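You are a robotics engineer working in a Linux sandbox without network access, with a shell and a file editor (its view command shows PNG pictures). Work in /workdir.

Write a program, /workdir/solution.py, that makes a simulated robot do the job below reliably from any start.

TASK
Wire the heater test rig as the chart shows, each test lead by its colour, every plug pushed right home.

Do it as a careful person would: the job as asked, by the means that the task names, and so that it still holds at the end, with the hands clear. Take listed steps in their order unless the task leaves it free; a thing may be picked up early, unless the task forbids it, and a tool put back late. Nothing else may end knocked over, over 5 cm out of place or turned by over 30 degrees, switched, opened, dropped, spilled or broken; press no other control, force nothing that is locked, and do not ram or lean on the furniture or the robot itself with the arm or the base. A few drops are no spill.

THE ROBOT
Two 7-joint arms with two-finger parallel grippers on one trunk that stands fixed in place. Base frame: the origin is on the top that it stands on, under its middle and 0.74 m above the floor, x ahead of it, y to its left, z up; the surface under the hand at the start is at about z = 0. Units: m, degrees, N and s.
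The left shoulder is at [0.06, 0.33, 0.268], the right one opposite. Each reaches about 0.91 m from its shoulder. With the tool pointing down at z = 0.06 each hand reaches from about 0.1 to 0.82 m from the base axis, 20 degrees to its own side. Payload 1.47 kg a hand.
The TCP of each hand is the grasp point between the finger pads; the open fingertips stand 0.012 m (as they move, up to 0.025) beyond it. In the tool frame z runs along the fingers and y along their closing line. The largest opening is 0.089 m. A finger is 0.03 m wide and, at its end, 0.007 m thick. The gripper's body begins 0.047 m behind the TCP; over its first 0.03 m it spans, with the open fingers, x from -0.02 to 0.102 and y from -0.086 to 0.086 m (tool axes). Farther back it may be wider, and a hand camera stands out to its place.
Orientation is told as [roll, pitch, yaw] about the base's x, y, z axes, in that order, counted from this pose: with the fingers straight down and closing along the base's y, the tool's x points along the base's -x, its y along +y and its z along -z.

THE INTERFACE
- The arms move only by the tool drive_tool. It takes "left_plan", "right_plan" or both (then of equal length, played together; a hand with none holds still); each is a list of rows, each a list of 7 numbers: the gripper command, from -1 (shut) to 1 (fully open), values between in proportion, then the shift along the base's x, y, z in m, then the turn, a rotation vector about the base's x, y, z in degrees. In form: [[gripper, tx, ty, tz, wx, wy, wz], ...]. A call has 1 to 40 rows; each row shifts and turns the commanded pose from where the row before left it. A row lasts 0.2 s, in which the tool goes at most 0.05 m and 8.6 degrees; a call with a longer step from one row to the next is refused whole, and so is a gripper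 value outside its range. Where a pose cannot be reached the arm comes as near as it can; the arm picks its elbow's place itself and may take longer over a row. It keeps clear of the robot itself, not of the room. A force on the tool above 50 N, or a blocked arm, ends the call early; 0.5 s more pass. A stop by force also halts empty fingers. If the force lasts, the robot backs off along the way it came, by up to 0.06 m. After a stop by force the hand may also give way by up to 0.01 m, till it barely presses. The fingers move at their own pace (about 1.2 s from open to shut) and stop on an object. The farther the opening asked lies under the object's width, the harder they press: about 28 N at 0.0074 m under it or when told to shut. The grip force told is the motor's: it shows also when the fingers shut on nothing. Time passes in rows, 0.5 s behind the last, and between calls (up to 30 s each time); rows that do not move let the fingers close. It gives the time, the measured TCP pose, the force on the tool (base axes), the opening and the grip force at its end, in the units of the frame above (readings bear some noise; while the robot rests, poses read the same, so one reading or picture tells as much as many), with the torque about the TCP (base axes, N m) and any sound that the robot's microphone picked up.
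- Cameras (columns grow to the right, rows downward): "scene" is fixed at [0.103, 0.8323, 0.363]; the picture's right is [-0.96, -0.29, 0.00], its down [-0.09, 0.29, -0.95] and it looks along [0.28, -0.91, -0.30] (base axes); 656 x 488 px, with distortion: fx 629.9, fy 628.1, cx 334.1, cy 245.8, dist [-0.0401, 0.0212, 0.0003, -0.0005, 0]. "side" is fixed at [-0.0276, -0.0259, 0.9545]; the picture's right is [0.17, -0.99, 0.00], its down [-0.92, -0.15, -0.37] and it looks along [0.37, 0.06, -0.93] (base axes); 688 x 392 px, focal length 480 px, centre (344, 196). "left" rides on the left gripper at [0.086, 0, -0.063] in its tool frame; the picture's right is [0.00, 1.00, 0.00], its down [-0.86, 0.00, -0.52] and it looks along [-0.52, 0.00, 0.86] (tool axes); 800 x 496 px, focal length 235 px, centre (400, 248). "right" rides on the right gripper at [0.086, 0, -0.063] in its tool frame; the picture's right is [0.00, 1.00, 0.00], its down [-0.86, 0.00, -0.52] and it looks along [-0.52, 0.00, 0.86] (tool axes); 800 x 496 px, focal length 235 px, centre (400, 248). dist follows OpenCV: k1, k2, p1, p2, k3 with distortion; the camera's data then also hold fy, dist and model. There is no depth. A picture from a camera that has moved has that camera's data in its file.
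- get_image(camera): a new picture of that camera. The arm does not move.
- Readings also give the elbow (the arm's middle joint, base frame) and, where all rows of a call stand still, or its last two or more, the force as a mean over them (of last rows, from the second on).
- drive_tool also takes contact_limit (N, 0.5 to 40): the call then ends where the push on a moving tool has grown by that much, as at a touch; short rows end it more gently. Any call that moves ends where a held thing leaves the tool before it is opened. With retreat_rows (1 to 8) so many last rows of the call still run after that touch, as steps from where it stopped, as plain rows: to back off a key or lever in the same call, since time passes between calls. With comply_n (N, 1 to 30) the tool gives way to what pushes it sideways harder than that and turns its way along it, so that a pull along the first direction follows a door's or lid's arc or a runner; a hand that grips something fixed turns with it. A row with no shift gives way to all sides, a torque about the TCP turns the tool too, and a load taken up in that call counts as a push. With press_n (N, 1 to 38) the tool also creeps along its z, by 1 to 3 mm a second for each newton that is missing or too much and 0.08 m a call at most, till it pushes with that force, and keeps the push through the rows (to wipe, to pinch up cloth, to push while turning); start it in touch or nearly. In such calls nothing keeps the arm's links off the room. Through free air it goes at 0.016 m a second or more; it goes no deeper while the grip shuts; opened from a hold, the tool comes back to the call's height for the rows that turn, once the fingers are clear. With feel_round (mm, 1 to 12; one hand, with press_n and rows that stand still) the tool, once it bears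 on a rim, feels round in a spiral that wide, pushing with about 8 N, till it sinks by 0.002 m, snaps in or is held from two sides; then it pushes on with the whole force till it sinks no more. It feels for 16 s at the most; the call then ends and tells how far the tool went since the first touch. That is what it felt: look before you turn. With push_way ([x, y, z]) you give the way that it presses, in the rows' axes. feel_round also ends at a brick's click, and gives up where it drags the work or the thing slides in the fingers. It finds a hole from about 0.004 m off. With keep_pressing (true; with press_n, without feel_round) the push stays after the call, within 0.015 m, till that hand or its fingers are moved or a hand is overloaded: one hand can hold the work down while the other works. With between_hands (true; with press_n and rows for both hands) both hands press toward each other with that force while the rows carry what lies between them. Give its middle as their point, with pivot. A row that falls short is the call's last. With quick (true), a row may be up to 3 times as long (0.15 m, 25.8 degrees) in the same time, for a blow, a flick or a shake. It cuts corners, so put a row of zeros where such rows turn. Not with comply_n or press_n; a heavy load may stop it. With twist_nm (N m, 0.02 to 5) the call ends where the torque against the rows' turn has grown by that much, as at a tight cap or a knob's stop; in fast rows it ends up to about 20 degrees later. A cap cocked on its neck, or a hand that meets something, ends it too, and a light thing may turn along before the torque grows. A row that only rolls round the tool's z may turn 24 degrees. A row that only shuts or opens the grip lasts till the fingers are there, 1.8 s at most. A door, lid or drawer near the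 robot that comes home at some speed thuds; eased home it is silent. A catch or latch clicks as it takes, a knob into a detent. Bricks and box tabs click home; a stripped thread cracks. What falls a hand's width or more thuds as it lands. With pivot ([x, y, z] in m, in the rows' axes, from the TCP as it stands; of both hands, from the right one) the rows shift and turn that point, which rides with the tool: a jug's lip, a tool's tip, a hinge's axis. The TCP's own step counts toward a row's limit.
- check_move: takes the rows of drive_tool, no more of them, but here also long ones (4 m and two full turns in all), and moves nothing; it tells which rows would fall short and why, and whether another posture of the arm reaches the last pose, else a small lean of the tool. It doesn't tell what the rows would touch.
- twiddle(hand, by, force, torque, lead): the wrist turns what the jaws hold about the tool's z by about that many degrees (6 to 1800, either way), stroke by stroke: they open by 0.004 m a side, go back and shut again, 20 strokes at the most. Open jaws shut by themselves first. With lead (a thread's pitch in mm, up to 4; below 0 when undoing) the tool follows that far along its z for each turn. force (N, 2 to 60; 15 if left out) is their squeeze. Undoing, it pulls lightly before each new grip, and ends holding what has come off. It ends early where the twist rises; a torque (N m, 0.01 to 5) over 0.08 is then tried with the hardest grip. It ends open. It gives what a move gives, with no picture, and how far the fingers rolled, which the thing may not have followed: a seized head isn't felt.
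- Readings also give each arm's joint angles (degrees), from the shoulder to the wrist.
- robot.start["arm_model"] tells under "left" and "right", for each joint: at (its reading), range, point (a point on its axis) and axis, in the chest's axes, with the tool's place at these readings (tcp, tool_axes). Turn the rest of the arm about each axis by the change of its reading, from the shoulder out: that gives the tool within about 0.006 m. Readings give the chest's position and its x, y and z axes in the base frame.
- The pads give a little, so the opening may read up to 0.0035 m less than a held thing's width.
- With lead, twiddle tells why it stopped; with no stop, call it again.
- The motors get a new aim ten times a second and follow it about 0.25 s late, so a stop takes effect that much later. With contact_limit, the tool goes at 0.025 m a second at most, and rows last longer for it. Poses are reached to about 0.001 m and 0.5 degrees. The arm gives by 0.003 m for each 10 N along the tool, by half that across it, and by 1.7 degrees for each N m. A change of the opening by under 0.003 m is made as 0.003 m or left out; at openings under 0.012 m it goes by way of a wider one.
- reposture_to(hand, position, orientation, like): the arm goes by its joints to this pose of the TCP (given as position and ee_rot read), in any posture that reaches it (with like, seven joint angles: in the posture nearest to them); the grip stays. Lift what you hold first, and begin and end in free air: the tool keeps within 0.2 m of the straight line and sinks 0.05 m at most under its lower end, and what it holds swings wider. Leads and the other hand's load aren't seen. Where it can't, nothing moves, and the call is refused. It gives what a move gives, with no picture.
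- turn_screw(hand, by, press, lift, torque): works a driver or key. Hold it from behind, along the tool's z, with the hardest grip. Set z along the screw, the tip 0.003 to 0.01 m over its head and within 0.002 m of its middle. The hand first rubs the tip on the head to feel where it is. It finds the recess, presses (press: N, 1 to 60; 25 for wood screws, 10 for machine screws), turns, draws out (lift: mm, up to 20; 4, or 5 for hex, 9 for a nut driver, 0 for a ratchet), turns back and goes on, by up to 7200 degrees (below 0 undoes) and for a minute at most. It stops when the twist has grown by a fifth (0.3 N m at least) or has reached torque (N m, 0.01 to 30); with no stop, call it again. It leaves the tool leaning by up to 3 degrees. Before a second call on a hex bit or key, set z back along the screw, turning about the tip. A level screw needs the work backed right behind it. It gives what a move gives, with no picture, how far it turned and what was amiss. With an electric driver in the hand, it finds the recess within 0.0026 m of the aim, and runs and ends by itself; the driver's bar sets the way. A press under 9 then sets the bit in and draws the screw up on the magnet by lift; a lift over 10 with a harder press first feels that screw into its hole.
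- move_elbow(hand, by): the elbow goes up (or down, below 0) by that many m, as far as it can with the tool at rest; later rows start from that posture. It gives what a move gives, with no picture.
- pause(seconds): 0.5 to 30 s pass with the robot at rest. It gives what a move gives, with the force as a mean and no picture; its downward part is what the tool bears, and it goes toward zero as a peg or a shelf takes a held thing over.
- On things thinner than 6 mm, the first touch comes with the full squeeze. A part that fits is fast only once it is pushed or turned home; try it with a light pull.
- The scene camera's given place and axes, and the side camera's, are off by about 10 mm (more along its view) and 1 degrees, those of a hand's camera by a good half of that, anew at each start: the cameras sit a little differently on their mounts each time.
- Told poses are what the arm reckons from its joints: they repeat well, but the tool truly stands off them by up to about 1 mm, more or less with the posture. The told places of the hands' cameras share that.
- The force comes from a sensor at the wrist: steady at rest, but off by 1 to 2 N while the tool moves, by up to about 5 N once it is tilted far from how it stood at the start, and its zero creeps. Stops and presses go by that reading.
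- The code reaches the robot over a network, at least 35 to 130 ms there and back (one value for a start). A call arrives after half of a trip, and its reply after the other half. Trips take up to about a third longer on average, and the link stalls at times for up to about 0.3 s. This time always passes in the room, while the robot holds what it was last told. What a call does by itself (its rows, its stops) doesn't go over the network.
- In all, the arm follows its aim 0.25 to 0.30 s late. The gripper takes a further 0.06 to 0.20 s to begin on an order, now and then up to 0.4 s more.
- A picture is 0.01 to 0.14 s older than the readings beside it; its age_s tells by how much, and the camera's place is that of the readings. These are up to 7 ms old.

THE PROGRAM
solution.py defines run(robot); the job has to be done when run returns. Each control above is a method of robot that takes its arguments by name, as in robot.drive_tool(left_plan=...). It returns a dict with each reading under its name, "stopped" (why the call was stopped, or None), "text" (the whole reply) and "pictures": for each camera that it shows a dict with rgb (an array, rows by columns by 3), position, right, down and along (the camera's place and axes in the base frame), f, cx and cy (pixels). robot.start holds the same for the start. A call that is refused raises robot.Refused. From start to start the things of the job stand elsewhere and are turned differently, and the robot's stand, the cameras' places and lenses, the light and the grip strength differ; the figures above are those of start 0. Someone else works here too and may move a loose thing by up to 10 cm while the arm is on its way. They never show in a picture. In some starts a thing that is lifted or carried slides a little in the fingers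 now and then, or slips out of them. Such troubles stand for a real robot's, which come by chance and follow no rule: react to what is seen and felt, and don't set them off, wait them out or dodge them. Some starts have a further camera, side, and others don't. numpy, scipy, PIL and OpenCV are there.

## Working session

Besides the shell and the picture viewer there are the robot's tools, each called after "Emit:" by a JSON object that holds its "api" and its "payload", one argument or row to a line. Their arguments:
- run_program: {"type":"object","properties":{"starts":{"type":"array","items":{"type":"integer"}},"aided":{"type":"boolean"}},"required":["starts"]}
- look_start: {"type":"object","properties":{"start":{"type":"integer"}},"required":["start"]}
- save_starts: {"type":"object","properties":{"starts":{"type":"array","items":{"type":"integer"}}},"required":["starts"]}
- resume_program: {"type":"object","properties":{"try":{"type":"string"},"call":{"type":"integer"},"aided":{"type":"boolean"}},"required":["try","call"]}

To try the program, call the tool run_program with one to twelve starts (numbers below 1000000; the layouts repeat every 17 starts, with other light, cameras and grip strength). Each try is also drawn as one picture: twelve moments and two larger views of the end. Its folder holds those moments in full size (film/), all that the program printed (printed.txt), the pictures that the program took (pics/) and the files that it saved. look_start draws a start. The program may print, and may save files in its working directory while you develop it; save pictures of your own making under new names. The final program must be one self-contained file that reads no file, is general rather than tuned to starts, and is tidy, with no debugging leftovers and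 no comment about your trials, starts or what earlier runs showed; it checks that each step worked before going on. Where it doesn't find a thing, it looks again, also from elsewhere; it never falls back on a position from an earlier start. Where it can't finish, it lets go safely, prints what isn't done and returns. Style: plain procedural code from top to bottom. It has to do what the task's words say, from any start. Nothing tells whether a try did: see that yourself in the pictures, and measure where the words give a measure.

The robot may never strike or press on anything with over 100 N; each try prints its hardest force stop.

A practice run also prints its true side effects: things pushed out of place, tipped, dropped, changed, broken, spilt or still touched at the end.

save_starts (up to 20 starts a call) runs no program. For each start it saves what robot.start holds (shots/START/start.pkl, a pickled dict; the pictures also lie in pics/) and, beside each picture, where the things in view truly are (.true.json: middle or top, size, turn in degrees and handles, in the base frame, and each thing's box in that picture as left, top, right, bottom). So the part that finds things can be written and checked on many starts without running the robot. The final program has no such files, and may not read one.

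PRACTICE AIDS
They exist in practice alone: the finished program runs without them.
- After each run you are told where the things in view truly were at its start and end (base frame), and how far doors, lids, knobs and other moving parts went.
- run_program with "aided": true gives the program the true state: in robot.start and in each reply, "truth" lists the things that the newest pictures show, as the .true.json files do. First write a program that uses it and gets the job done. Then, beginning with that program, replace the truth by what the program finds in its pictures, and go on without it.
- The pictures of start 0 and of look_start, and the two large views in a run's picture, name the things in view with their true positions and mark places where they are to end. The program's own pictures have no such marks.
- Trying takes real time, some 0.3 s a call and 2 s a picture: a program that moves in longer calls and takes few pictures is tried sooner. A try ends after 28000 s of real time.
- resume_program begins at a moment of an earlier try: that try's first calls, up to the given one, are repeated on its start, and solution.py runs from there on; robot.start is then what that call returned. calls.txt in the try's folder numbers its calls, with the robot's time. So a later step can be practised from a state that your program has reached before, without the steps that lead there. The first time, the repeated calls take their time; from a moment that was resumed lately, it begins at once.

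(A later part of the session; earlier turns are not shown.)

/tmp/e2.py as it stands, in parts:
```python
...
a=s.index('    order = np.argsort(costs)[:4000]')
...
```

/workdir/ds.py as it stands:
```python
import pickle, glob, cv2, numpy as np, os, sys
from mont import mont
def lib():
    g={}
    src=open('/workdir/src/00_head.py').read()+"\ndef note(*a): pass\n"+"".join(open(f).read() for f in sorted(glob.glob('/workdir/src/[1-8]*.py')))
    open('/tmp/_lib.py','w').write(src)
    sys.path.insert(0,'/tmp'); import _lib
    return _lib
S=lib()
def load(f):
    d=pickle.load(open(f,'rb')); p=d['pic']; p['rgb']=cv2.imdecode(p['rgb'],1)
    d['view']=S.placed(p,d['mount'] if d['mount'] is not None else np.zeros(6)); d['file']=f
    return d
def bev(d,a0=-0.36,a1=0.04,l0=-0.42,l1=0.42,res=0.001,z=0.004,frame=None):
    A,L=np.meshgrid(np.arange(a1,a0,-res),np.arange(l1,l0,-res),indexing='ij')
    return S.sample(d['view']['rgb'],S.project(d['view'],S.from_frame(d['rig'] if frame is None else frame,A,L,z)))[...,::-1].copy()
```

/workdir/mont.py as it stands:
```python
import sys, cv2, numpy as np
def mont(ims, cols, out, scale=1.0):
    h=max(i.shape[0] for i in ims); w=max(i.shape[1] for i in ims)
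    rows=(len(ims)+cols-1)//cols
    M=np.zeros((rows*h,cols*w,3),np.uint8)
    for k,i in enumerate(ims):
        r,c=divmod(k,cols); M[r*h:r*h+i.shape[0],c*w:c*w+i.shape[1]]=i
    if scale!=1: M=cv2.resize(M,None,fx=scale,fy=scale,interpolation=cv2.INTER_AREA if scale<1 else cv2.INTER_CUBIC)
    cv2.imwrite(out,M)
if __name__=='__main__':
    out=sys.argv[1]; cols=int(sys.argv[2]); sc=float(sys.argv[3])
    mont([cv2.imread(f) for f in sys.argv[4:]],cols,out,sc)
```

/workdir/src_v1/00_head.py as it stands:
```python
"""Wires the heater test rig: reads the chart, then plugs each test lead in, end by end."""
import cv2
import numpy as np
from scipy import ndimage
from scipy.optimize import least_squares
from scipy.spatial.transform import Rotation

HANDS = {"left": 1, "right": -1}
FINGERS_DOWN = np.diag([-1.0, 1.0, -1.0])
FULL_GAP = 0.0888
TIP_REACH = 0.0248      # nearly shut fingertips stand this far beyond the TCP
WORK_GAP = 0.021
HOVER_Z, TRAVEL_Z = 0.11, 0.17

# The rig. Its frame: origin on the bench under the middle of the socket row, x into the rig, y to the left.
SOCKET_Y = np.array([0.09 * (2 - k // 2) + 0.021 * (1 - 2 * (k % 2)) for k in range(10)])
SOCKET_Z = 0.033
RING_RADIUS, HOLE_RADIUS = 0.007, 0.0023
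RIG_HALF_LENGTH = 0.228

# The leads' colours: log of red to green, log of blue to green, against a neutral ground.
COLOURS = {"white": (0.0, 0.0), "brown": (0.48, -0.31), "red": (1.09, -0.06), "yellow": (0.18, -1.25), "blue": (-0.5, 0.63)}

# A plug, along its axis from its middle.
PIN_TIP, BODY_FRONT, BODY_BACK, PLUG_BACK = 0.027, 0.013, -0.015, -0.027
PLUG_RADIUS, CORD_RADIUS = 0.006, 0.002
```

View /workdir/v/a.png

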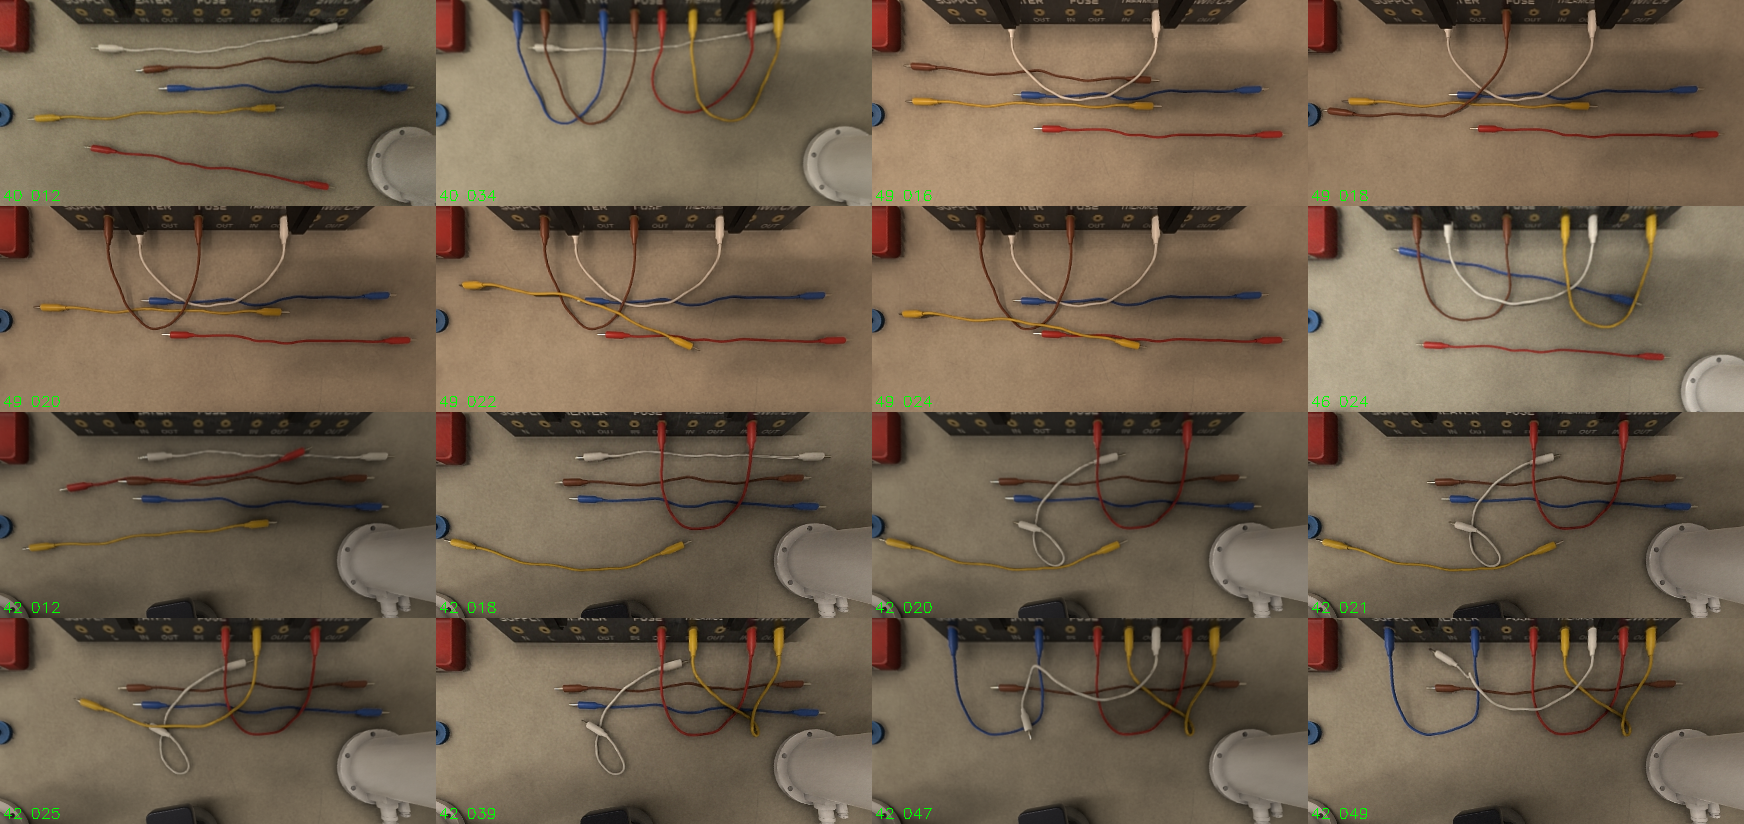

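```bash
cd /workdir && grep -h "passed its limit" runs/015_start49/log.txt | cut -c150-400; awk '/shot p019/,/shot p020/' runs/015_start42/log.txt | grep -B3 "^lay down" | grep '^  ' | sed 's/, /,/g' | cut -c1-200;  awk '/shot p031/,/shot p032/' runs/015_start41/log.txt | grep -B2 "^lay down" | grep '^  ' | sed 's/, /,/g' | cut -c1-200; awk '/shot p020/,/shot p021/' runs/015_start42/log.txt | grep -v plugs | sed 's/, /,/g' | cut -c1-200 | head -5; grep -h "'contact_limit': 5.0}  stopped" runs/01[45]*/log.txt | awk '$3>9' | sed -E 's/.* F (\[[^]]*\]).*/\1/; s/, /,/g' | tr '\n' ' '; ls shots/15/pics runs/015_start49/film | tr '\n' ' '; python3 - <<'E'
from ds import *
st=pickle.load(open('shots/15/start.pkl','rb'))
ims=[cv2.resize(st['pictures'][k]['rgb'][...,::-1],(640,420)) for k in st['pictures']]
ims+= [cv2.resize(load(f)['view']['rgb'][...,::-1],(640,420)) for f in glob.glob('runs/015_start49/*chart*')+glob.glob('runs/015_start41/*chart*')]
mont(ims,3,'v/a.png'); print(st['left_position'])
E
```

```text
ture  stopped (left hand): the force on the tool passed its limit at 86 N (the readings are from after the stop); th
   298.8 r 4 [0.279,0.0016,0.0881] [-11.9,-0.2,83.6] F [0.2,-0.9,-0.7] gap 0.0125 el [0.04,-0.27,0.56] q [164,10,-102,148,-3,30,160] {'contact_limit': 7.0}  
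   306.0 r 9 [0.2793,0.0015,0.2534] [-12.0,-0.2,83.6] F [0.2,-0.7,-0.7] gap 0.0119 el [-0.12,-0.24,0.49] q [167,46,-120,132,33,69,127] {'contact_limit': 7.0}  
   311.6 r 9 [0.2794,0.0013,0.367] [-12.0,-0.4,83.7] F [0.0,-1.7,-5.4] gap 0.0116 el [-0.11,-0.22,0.48] q [159,49,-127,114,31,88,123] {'contact_limit': 7.0}  stopped in row 7 (right hand): the force o
   829.2 r 4 [0.3356,0.1761,0.0902] [0.1,0.1,115.1] F [-0.3,-0.2,-0.3] gap 0.0123 el [0.15,-0.16,0.5] q [63,29,-2,101,1,50,126] {'contact_limit': 7.0}  
   833.1 r 9 [0.3366,0.1761,0.1604] [-0.1,0.0,115.1] F [-0.2,-0.2,0.7] gap 0.0123 el [0.14,-0.18,0.52] q [63,24,-2,97,1,59,126] {'contact_limit': 7.0}  stopped in row 5 (right hand): the force on the 
shot p020_over.pkl
plan yellow 9 left direct cost 0.27 along -0.008 roll 0 mess 0.00 [  0.1244  -0.1059 281.6805] -78
   345.6 r 0 [0.3549,-0.3303,0.6098] [0.1,-0.2,-45.2] F [0.2,-0.5,-0.2] gap 0.0696 el [0.08,-0.31,0.56] q [-51,-8,40,52,7,134,-142] reposture  
   346.4 r 1 [0.3202,-0.3303,0.61] [0.0,0.1,-45.0] F [0.4,-0.8,-0.4] gap 0.0696 el [0.06,-0.28,0.56] q [-52,-16,31,58,12,135,-148]   
   351.4 l 0 [0.1508,-0.1042,0.1702] [-0.1,0.2,-78.1] F [0.4,-0.2,0.5] gap 0.0703 el [0.13,0.29,0.56] q [166,-13,-85,128,-15,55,-168] reposture  
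[0.3,0.0,0.5] [-0.5,0.7,0.8] [0.4,-0.2,1.0] [0.0,0.1,1.8] [0.0,0.2,0.3] [-0.4,0.0,1.2] [0.3,0.3,0.6] [0.2,0.1,1.0] [0.3,0.6,2.1] [0.4,1.1,0.7] [0.1,-0.4,0.5] [0.4,-1.0,0.6] [-0.6,-0.1,0.7] [0.1,-1.2,1.1] [0.1,0.4,2.5] [0.3,0.0,1.7] [1.0,0.0,1.9] [0.0,-0.9,1.4] [-0.6,-1.4,2.2] [0.2,0.1,0.8] [-0.5,-0.1,0.4] [0.4,0.2,1.9] [0.0,-0.3,-0.1] [-0.1,-0.3,1.0] [-0.1,0.3,1.4] [-0.4,-0.2,0.1] [-0.2,0.1,1.6] [-0.1,0.2,2.8] [-0.2,-0.3,0.5] [-0.2,0.0,0.5] [0.0,-0.1,-0.2] [0.5,-0.4,1.3] [-0.8,1.3,-0.6] [-0.2,0.2,0.9] [0.1,0.1,0.7] [-0.2,-0.1,1.2] [0.0,0.1,0.3] [-0.1,-1.0,0.7] [0.0,-0.7,0.1] [-0.1,-0.5,-0.2] [0.1,-1.7,2.5] [0.4,-0.7,0.0] [0.3,-0.9,0.1] [-0.1,1.3,4.2] [-0.2,0.4,0.6] [-5.9,5.0,14.0] [-0.3,-0.1,1.5] [-0.7,-0.3,1.4] [-0.5,0.4,-0.1] [0.0,0.3,0.4] [0.2,0.0,0.9] [0.6,-0.2,0.5] runs/015_start49/film: 00_0s.png 01_36s.png 02_79s.png 03_145s.png 04_215s.png 05_300s.png 06_423s.png 07_585s.png 08_764s.png 09_947s.png 10_1107s.png 11_1267s.png  shots/15/pics: 000_left.json 000_left.png 000_left.true.json 000_right.json 000_right.png 000_right.true.json 000_scene.json 000_scene.png 000_scene.true.json 000_side.json 000_side.png 000_side.true.json [0.3192, -0.0275, 0.3731]
```

View /workdir/v/a.png

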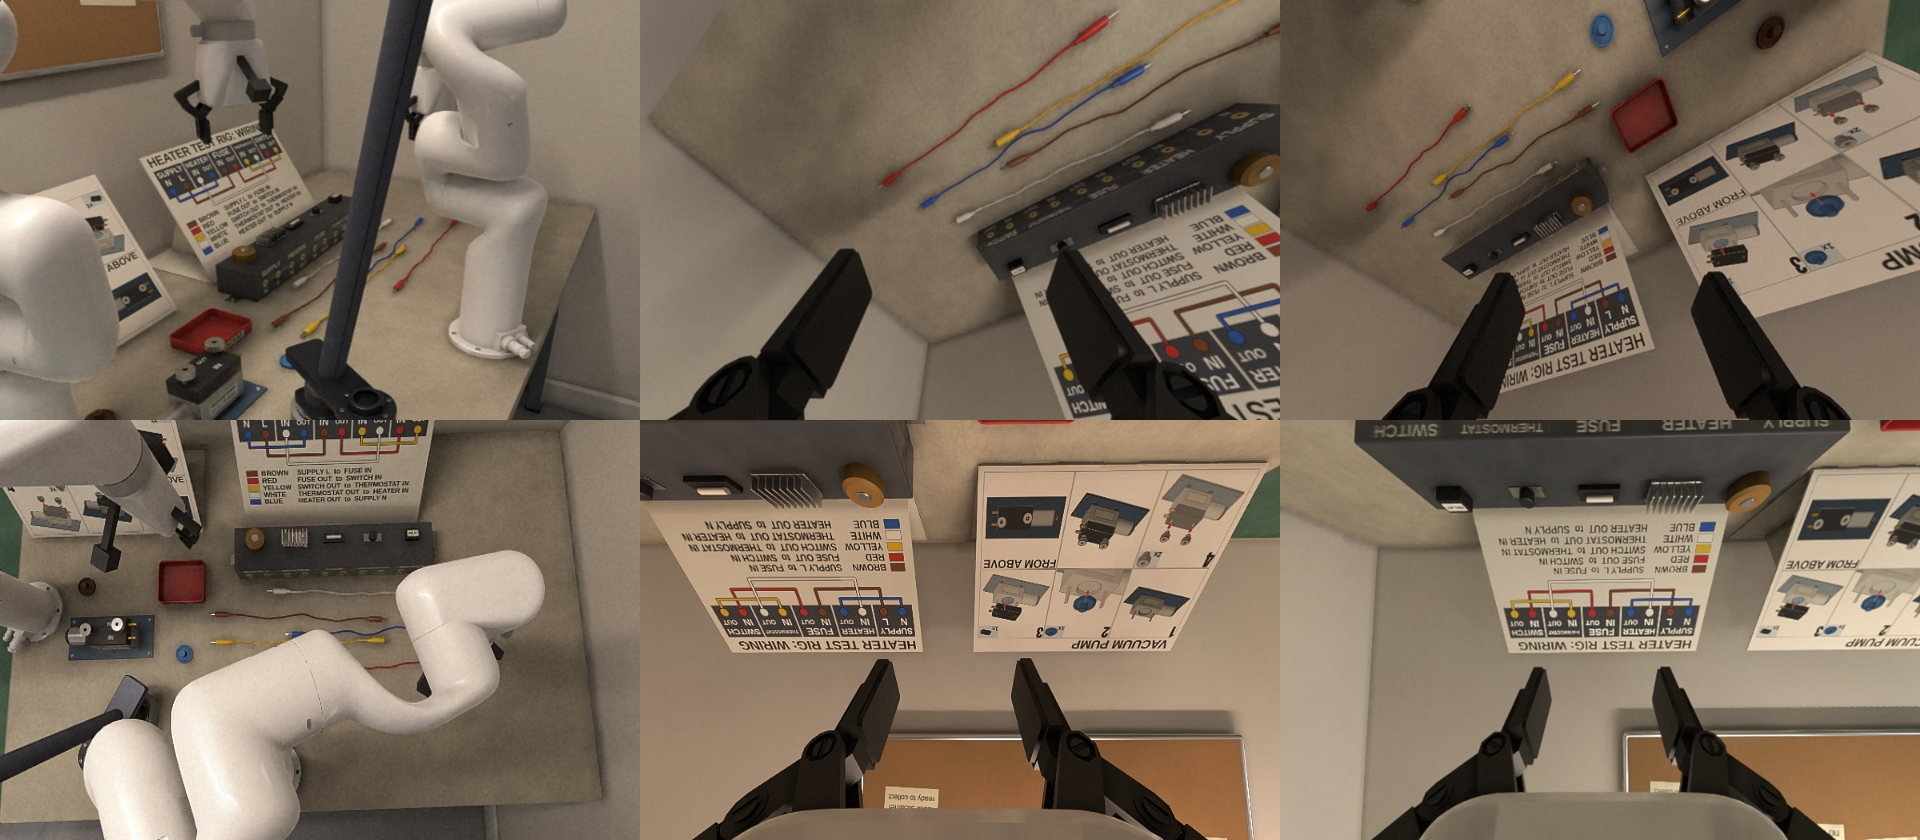

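```bash
cd /workdir && wc -l src/*.py && cat src/00_head.py src/dbg.py src/10_motion.py
```

```text
   33 src/00_head.py
  235 src/10_motion.py
  131 src/20_see.py
   30 src/25_chart.py
  109 src/30_plugs.py
   96 src/40_survey.py
  299 src/50_plan.py
  271 src/60_work.py
   46 src/90_run.py
   42 src/dbg.py
   27 src/x_data.py
   17 src/x_ins.py
   24 src/x_probe.py
 1360 total
"""Wires the heater test rig: reads the chart, then plugs each test lead in, end by end."""
import cv2
import numpy as np
from scipy import ndimage
from scipy.optimize import least_squares
from scipy.spatial.transform import Rotation

HANDS = {"left": 1, "right": -1}
FINGERS_DOWN = np.diag([-1.0, 1.0, -1.0])
FULL_GAP = 0.0888
TIP_REACH = 0.0248      # nearly shut fingertips stand this far beyond the TCP
WORK_GAP, LOOK_GAP = 0.019, 0.07
CARRY_Z, HOVER_Z, TRAVEL_Z = 0.09, 0.12, 0.17
WRIST_BACK = 0.247      # from the TCP to the wrist

# The rig. Its frame: origin on the bench under the middle of the socket row, x into the rig, y to the left.
SOCKET_Y = np.array([0.09 * (2 - k // 2) + 0.021 * (1 - 2 * (k % 2)) for k in range(10)])
SOCKET_Z = 0.033
RING_RADIUS, HOLE_RADIUS = 0.007, 0.0023
RIG_HALF_LENGTH = 0.228

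# The leads' colours: log of red to green, log of blue to green, against a neutral ground.
COLOURS = {"white": (0.0, 0.0), "brown": (0.48, -0.31), "red": (1.09, -0.06), "yellow": (0.18, -1.25), "blue": (-0.5, 0.63)}

# A plug, along its axis from its middle.
PIN_TIP, BODY_FRONT, BODY_BACK, PLUG_BACK = 0.027, 0.013, -0.015, -0.027
PLUG_RADIUS, CORD_RADIUS = 0.006, 0.002
BODY_HOLD = -0.008      # held here, the fingers stay clear of the socket
TAIL_HOLD = -0.033      # held here, the fingers' edges lie just behind the body

# A lead. Held level by one plug, it hangs down behind the hand, with the other plug's pin lowest.
LEAD_LENGTH = 0.38
HANG_BEHIND, HANG_BELOW = 0.068, 0.378


LOG = open("log.txt", "w")
np.set_printoptions(suppress=True, linewidth=200)


def note(*words):
    print(*words, file=LOG, flush=True)


def trace(job, hand, rows, options):
    r = job["reply"]
    note("  ", r["time_s"], hand[0], len(rows), r[hand + "_position"], r[hand + "_ee_rot"], "F", r[hand + "_wrist_force"], "gap", r[hand + "_finger_gap"],
          "el", np.round(r[hand + "_elbow"], 2).tolist(), "q", np.round(r[hand + "_joint angles"]).astype(int).tolist(), options or "", r.get("heard", ""), (r["stopped"] or "")[:110])


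SHOTS = []


def keep(job, hand, picture, tag):
    import pickle
    name = "p%03d_%s.pkl" % (len(SHOTS), tag)
    SHOTS.append(name)
    small = dict(picture, rgb=cv2.imencode(".png", picture["rgb"])[1])
    pickle.dump({"pic": small, "hand": hand, "mount": job["mount"].get(hand), "rig": job["rig"].get(hand), "pose": measured(job, hand),
                 "gap": job["reply"][hand + "_finger_gap"], "truth": job.get("truth")}, open(name, "wb"))
    note("shot", name)


def tell(word, g):
    note(word, g["colour"], g["socket"], g["hand"], "direct" if g["direct"] else "relay", "cost %.2f along %.3f roll %d mess %.2f" % (g["cost"], g["along"], g["pose"][5], g["mess"]),
         np.round(g["place"], 4), round(g["pose"][3]))


def spy(job, hand, colour):
    if "truth" not in job["robot"].start:
        return
    r = job["robot"].get_image(camera="scene")
    pose = measured(job, hand)
    for t in r["truth"]:
        if colour + " banana" in str(t):
            note("spy", np.round([*into_frame(pose[[0, 1, 3]], np.array(t["centre"])), t["centre"][2] - pose[2]], 3))


# ---------------------------------------------------------------- moving the arms
# A pose is [x, y, z, yaw, pitch, roll]. Its yaw is counted on through whole turns,
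# so that it also tells how far the wrist is wound.

def unit(degrees):
    return np.array([np.cos(np.radians(degrees)), np.sin(np.radians(degrees))])


def bearing(vector):
    return np.degrees(np.arctan2(vector[1], vector[0]))


def wrap(degrees):
    return (degrees + 180.0) % 360.0 - 180.0


def axes_of(pose):
    return Rotation.from_euler("ZYX", pose[3:], degrees=True).as_matrix() @ FINGERS_DOWN


def shoulder(job, hand):
    return np.array(job["robot"].start["arm_model"][hand]["point"][0][:2])


def winding(job, hand, xy, yaw):
    """How far the wrist is wound: 180 is the middle of its range, 0 and 360 are its ends."""
    return yaw - bearing(np.asarray(xy[:2]) - shoulder(job, hand))


def measured(job, hand):
    reply = job["reply"]
    position = reply[hand + "_position"]
    roll, pitch, yaw = reply[hand + "_ee_rot"]
    sense = np.sign(job["robot"].start["arm_model"][hand]["axis"][6][2])
    wound = 180.0 + sense * reply[hand + "_joint angles"][6]
    yaw += 360.0 * round((wound - winding(job, hand, position, yaw)) / 360.0)
    return np.array([*position, yaw, pitch, roll])


def wound_yaw(job, hand, xy, yaw):
    """That yaw with as many whole turns as keep the wrist within its range."""
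    usual = 180.0 - 20.0 * HANDS[hand]
    return yaw + 360.0 * round((usual - winding(job, hand, xy, yaw)) / 360.0)


def rows_through(start, poses, gap, step, turn):
    grip = float(np.clip(2.0 * gap / FULL_GAP - 1.0, -1.0, 1.0))
    rows = []
    for goal in poses:
        change = np.asarray(goal, float) - start
        count = int(max(1, np.ceil(np.linalg.norm(change[:3]) / step), np.ceil(np.linalg.norm(change[3:]) / turn)))
        for k in range(count):
            before, after = start + change * k / count, start + change * (k + 1) / count
            spin = Rotation.from_matrix(axes_of(after) @ axes_of(before).T).as_rotvec(degrees=True)
            rows.append([grip, *(change[:3] / count).tolist(), *spin.tolist()])
        start = start + change
    return rows


def drive(job, hand, rows, **options):
    job["reply"] = job["robot"].drive_tool(**{hand + "_plan": rows}, **options)
    job["heard"] += str(job["reply"].get("heard"))
    trace(job, hand, rows, options)
    return job["reply"]


def move(job, hand, poses, gap=None, step=0.04, **options):
    """Goes through the poses along straight lines. Tells whether the hand got there."""
    if gap is not None:
        job["gap"][hand] = gap
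    rows = rows_through(job["aim"][hand], poses, job["gap"][hand], step, 7.5)
    stopped = None
    for first in range(0, len(rows), 40):
        stopped = drive(job, hand, rows[first:first + 40], **options)["stopped"]
        if stopped:
            break
    goal, now = np.array(poses[-1], float), measured(job, hand)
    miss = max(np.linalg.norm(now[:3] - goal[:3]) / 0.001, np.abs(now[3:] - goal[3:]).max() / 0.7)
    job["aim"][hand] = goal if miss < 1.0 and not stopped else now
    return miss < 4.0 and not stopped


def can_follow(job, hand, poses):
    rows = rows_through(job["aim"][hand], poses, job["gap"][hand], 1.0, 90.0)
    try:
        text = job["robot"].check_move(**{hand + "_plan": rows})["text"]
        "fall short" in text and note("   push", text, np.round(poses, 2).tolist())
        return "fall short" not in text
    except job["robot"].Refused:
        return False


def set_fingers(job, hand, gap):
    """Opens or shuts the fingers where the hand stands, and gives the opening that they came to."""
    move(job, hand, [job["aim"][hand]], gap)
    return job["reply"][hand + "_finger_gap"]


def at_height(pose, height):
    return np.array([*pose[:2], height, *pose[3:]])


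def drawn_back(pose, distance):
    return np.r_[pose[:3] - distance * axes_of(pose)[:, 2], pose[3:]]


def columns(job, hand):
    """Where the arms' feet and the robot's body stand, each with how far this hand has to keep from it.

    Nearer to its own foot, the arm would have to swing its elbow far out."""
    return [(shoulder(job, arm), 0.235 if arm == hand else 0.19) for arm in HANDS] + [(np.array([-0.02, 0.0]), 0.14)]


def leeway(job, hand, xy):
    """How much nearer to the robot itself a hand at that place could come."""
    return min(np.linalg.norm(xy[:2] - middle) - radius for middle, radius in columns(job, hand))


def spare_reach(job, hand, pose):
    """How much farther from its shoulder a hand that points down at that place could go."""
    return 0.06 + np.sqrt(0.645 ** 2 - (pose[2] - 0.02) ** 2) - np.linalg.norm(pose[:2] - shoulder(job, hand))


def within_reach(job, hand, pose, margin=0.0):
    return leeway(job, hand, pose) > margin and spare_reach(job, hand, pose) > 0.0


def kept_off(job, hand, pose, margin):
    """The nearest pose with that much leeway."""
    pose = np.array(pose, float)
    for middle, radius in columns(job, hand):
        offset = pose[:2] - middle
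        pose[:2] = middle + offset * max(1.0, (radius + margin) / np.linalg.norm(offset))
    return pose


def arm_at(model, angles):
    """The tool's place and axes and the elbow's place, in the chest's axes, at these joint angles."""
    turns = Rotation.from_rotvec(np.array(model["axis"]) * np.radians(angles - np.array(model["at"]))[:, None])
    spin, shift, elbow = np.eye(3), np.zeros(3), None
    for joint, (turn, point) in enumerate(zip(turns.as_matrix(), np.array(model["point"]))):
        if joint == 3:
            elbow = spin @ point + shift
        shift = shift + spin @ (point - turn @ point)
        spin = spin @ turn
    return spin @ model["tcp"] + shift, spin @ np.array(model["tool_axes"]).T, elbow


def outward(job, hand, point):
    return HANDS[hand] * (point[1] - shoulder(job, hand)[1])


def posture(job, hand, pose, guess=None):
    """Joint angles for a pose with the elbow up and tucked in, away from whatever stands beside the robot."""
    model = job["robot"].start["arm_model"][hand]
    goal, axes = pose[:3] - np.array(job["reply"]["chest position"]), axes_of(pose)
    low, high = np.array(model["range"]).T + [[7.0], [-7.0]]

    def misses(angles):
        tcp, tool, elbow = arm_at(model, angles)
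        return np.r_[tcp - goal, 0.3 * Rotation.from_matrix(tool @ axes.T).as_rotvec(),
                     0.03 * max(0.0, outward(job, hand, elbow) + 0.05), 2e-5 * angles[[2, 4]], 1e-4 * max(0.0, abs(angles[0]) - 110.0)]

    if guess is None:
        swing = model["axis"][0][2] * bearing(pose[:2] - shoulder(job, hand))
        wrist = np.sign(model["axis"][6][2]) * (winding(job, hand, pose, pose[3]) - 180.0)
        guess = [swing, 0.0, 0.0, 115.0, 0.0, 70.0, wrist]
    return least_squares(misses, np.clip(guess, low + 1.0, high - 1.0), bounds=(low, high), max_nfev=40).x


def reposture(job, hand, pose, angles):
    """Takes the arm by its joints to a pose, in the posture nearest to these angles. Tells whether the robot would."""
    try:
        job["reply"] = job["robot"].reposture_to(hand=hand, position=pose[:3].tolist(), like=angles.tolist(),
                                                 orientation=[float(wrap(a)) for a in pose[:2:-1]])
        trace(job, hand, [], "reposture")
    except job["robot"].Refused as refusal:
        note("refused", refusal)
        return False
    job["aim"][hand] = measured(job, hand)
    return True


def tuck_in(job, hand):
    """Brings an elbow that has drifted outward back in, in steps so small that the hand stays in its place."""
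    pose = job["aim"][hand]
    for _ in range(3):
        angles, drift = np.array(job["reply"][hand + "_joint angles"]), outward(job, hand, job["reply"][hand + "_elbow"])
        if drift < 0.0 or pose[2] < CARRY_Z - 0.01:
            return
        better = posture(job, hand, pose, angles)
        gain = drift - outward(job, hand, arm_at(job["robot"].start["arm_model"][hand], better)[2])
        if gain < 0.03 or not reposture(job, hand, pose, angles + (better - angles) * min(1.0, 25.0 / np.abs(better - angles).max())):
            return


def glide(job, hand, poses, gap=None, step=0.04, **options):
    """Like move, but in short stretches, between which the elbow is kept in."""
    for goal in poses:
        start = job["aim"][hand]
        count = int(np.ceil(np.linalg.norm((goal - start) / [0.09, 0.09, 0.2, 120.0, 20.0, 20.0])))
        for k in range(1, count + 1):
            tuck_in(job, hand)
            if not move(job, hand, [start + (goal - start) * k / count], gap, step, **options):
                return False
    return True


def travel(job, hand, pose):
    """Takes the empty hand through free air to a pose, in a good posture. Tells whether it got there."""
    pose = np.array(pose, float)
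    if job["aim"][hand][2] < TRAVEL_Z - 0.005:
        move(job, hand, [kept_off(job, hand, at_height(job["aim"][hand], height), margin) for height, margin in ((HOVER_Z, 0.02), (TRAVEL_Z, 0.06))])
    over = kept_off(job, hand, at_height(pose, max(pose[2], TRAVEL_Z)), 0.06)
    if not reposture(job, hand, over, posture(job, hand, over)) or np.abs(job["aim"][hand] - over)[3] > 30.0:
        return False
    return move(job, hand, [pose], LOOK_GAP)


def park(job, hand):
    """Takes the hand high up in front of its own shoulder, out of the other's way."""
    for ahead, height in ((0.26, 0.61), (0.30, 0.54), (0.36, 0.44)):
        xy = shoulder(job, hand) + [ahead, 0.0]
        if travel(job, hand, [*xy, height, wound_yaw(job, hand, xy, 45.0 * HANDS[hand]), 0.0, 0.0]):
            return


def take_turn(job, hand):
    """Clears the bench of the other arm, so that this one can work."""
    for other in HANDS:
        if other != hand and other in job["out"]:
            park(job, other)
    job["out"] = {hand}
```

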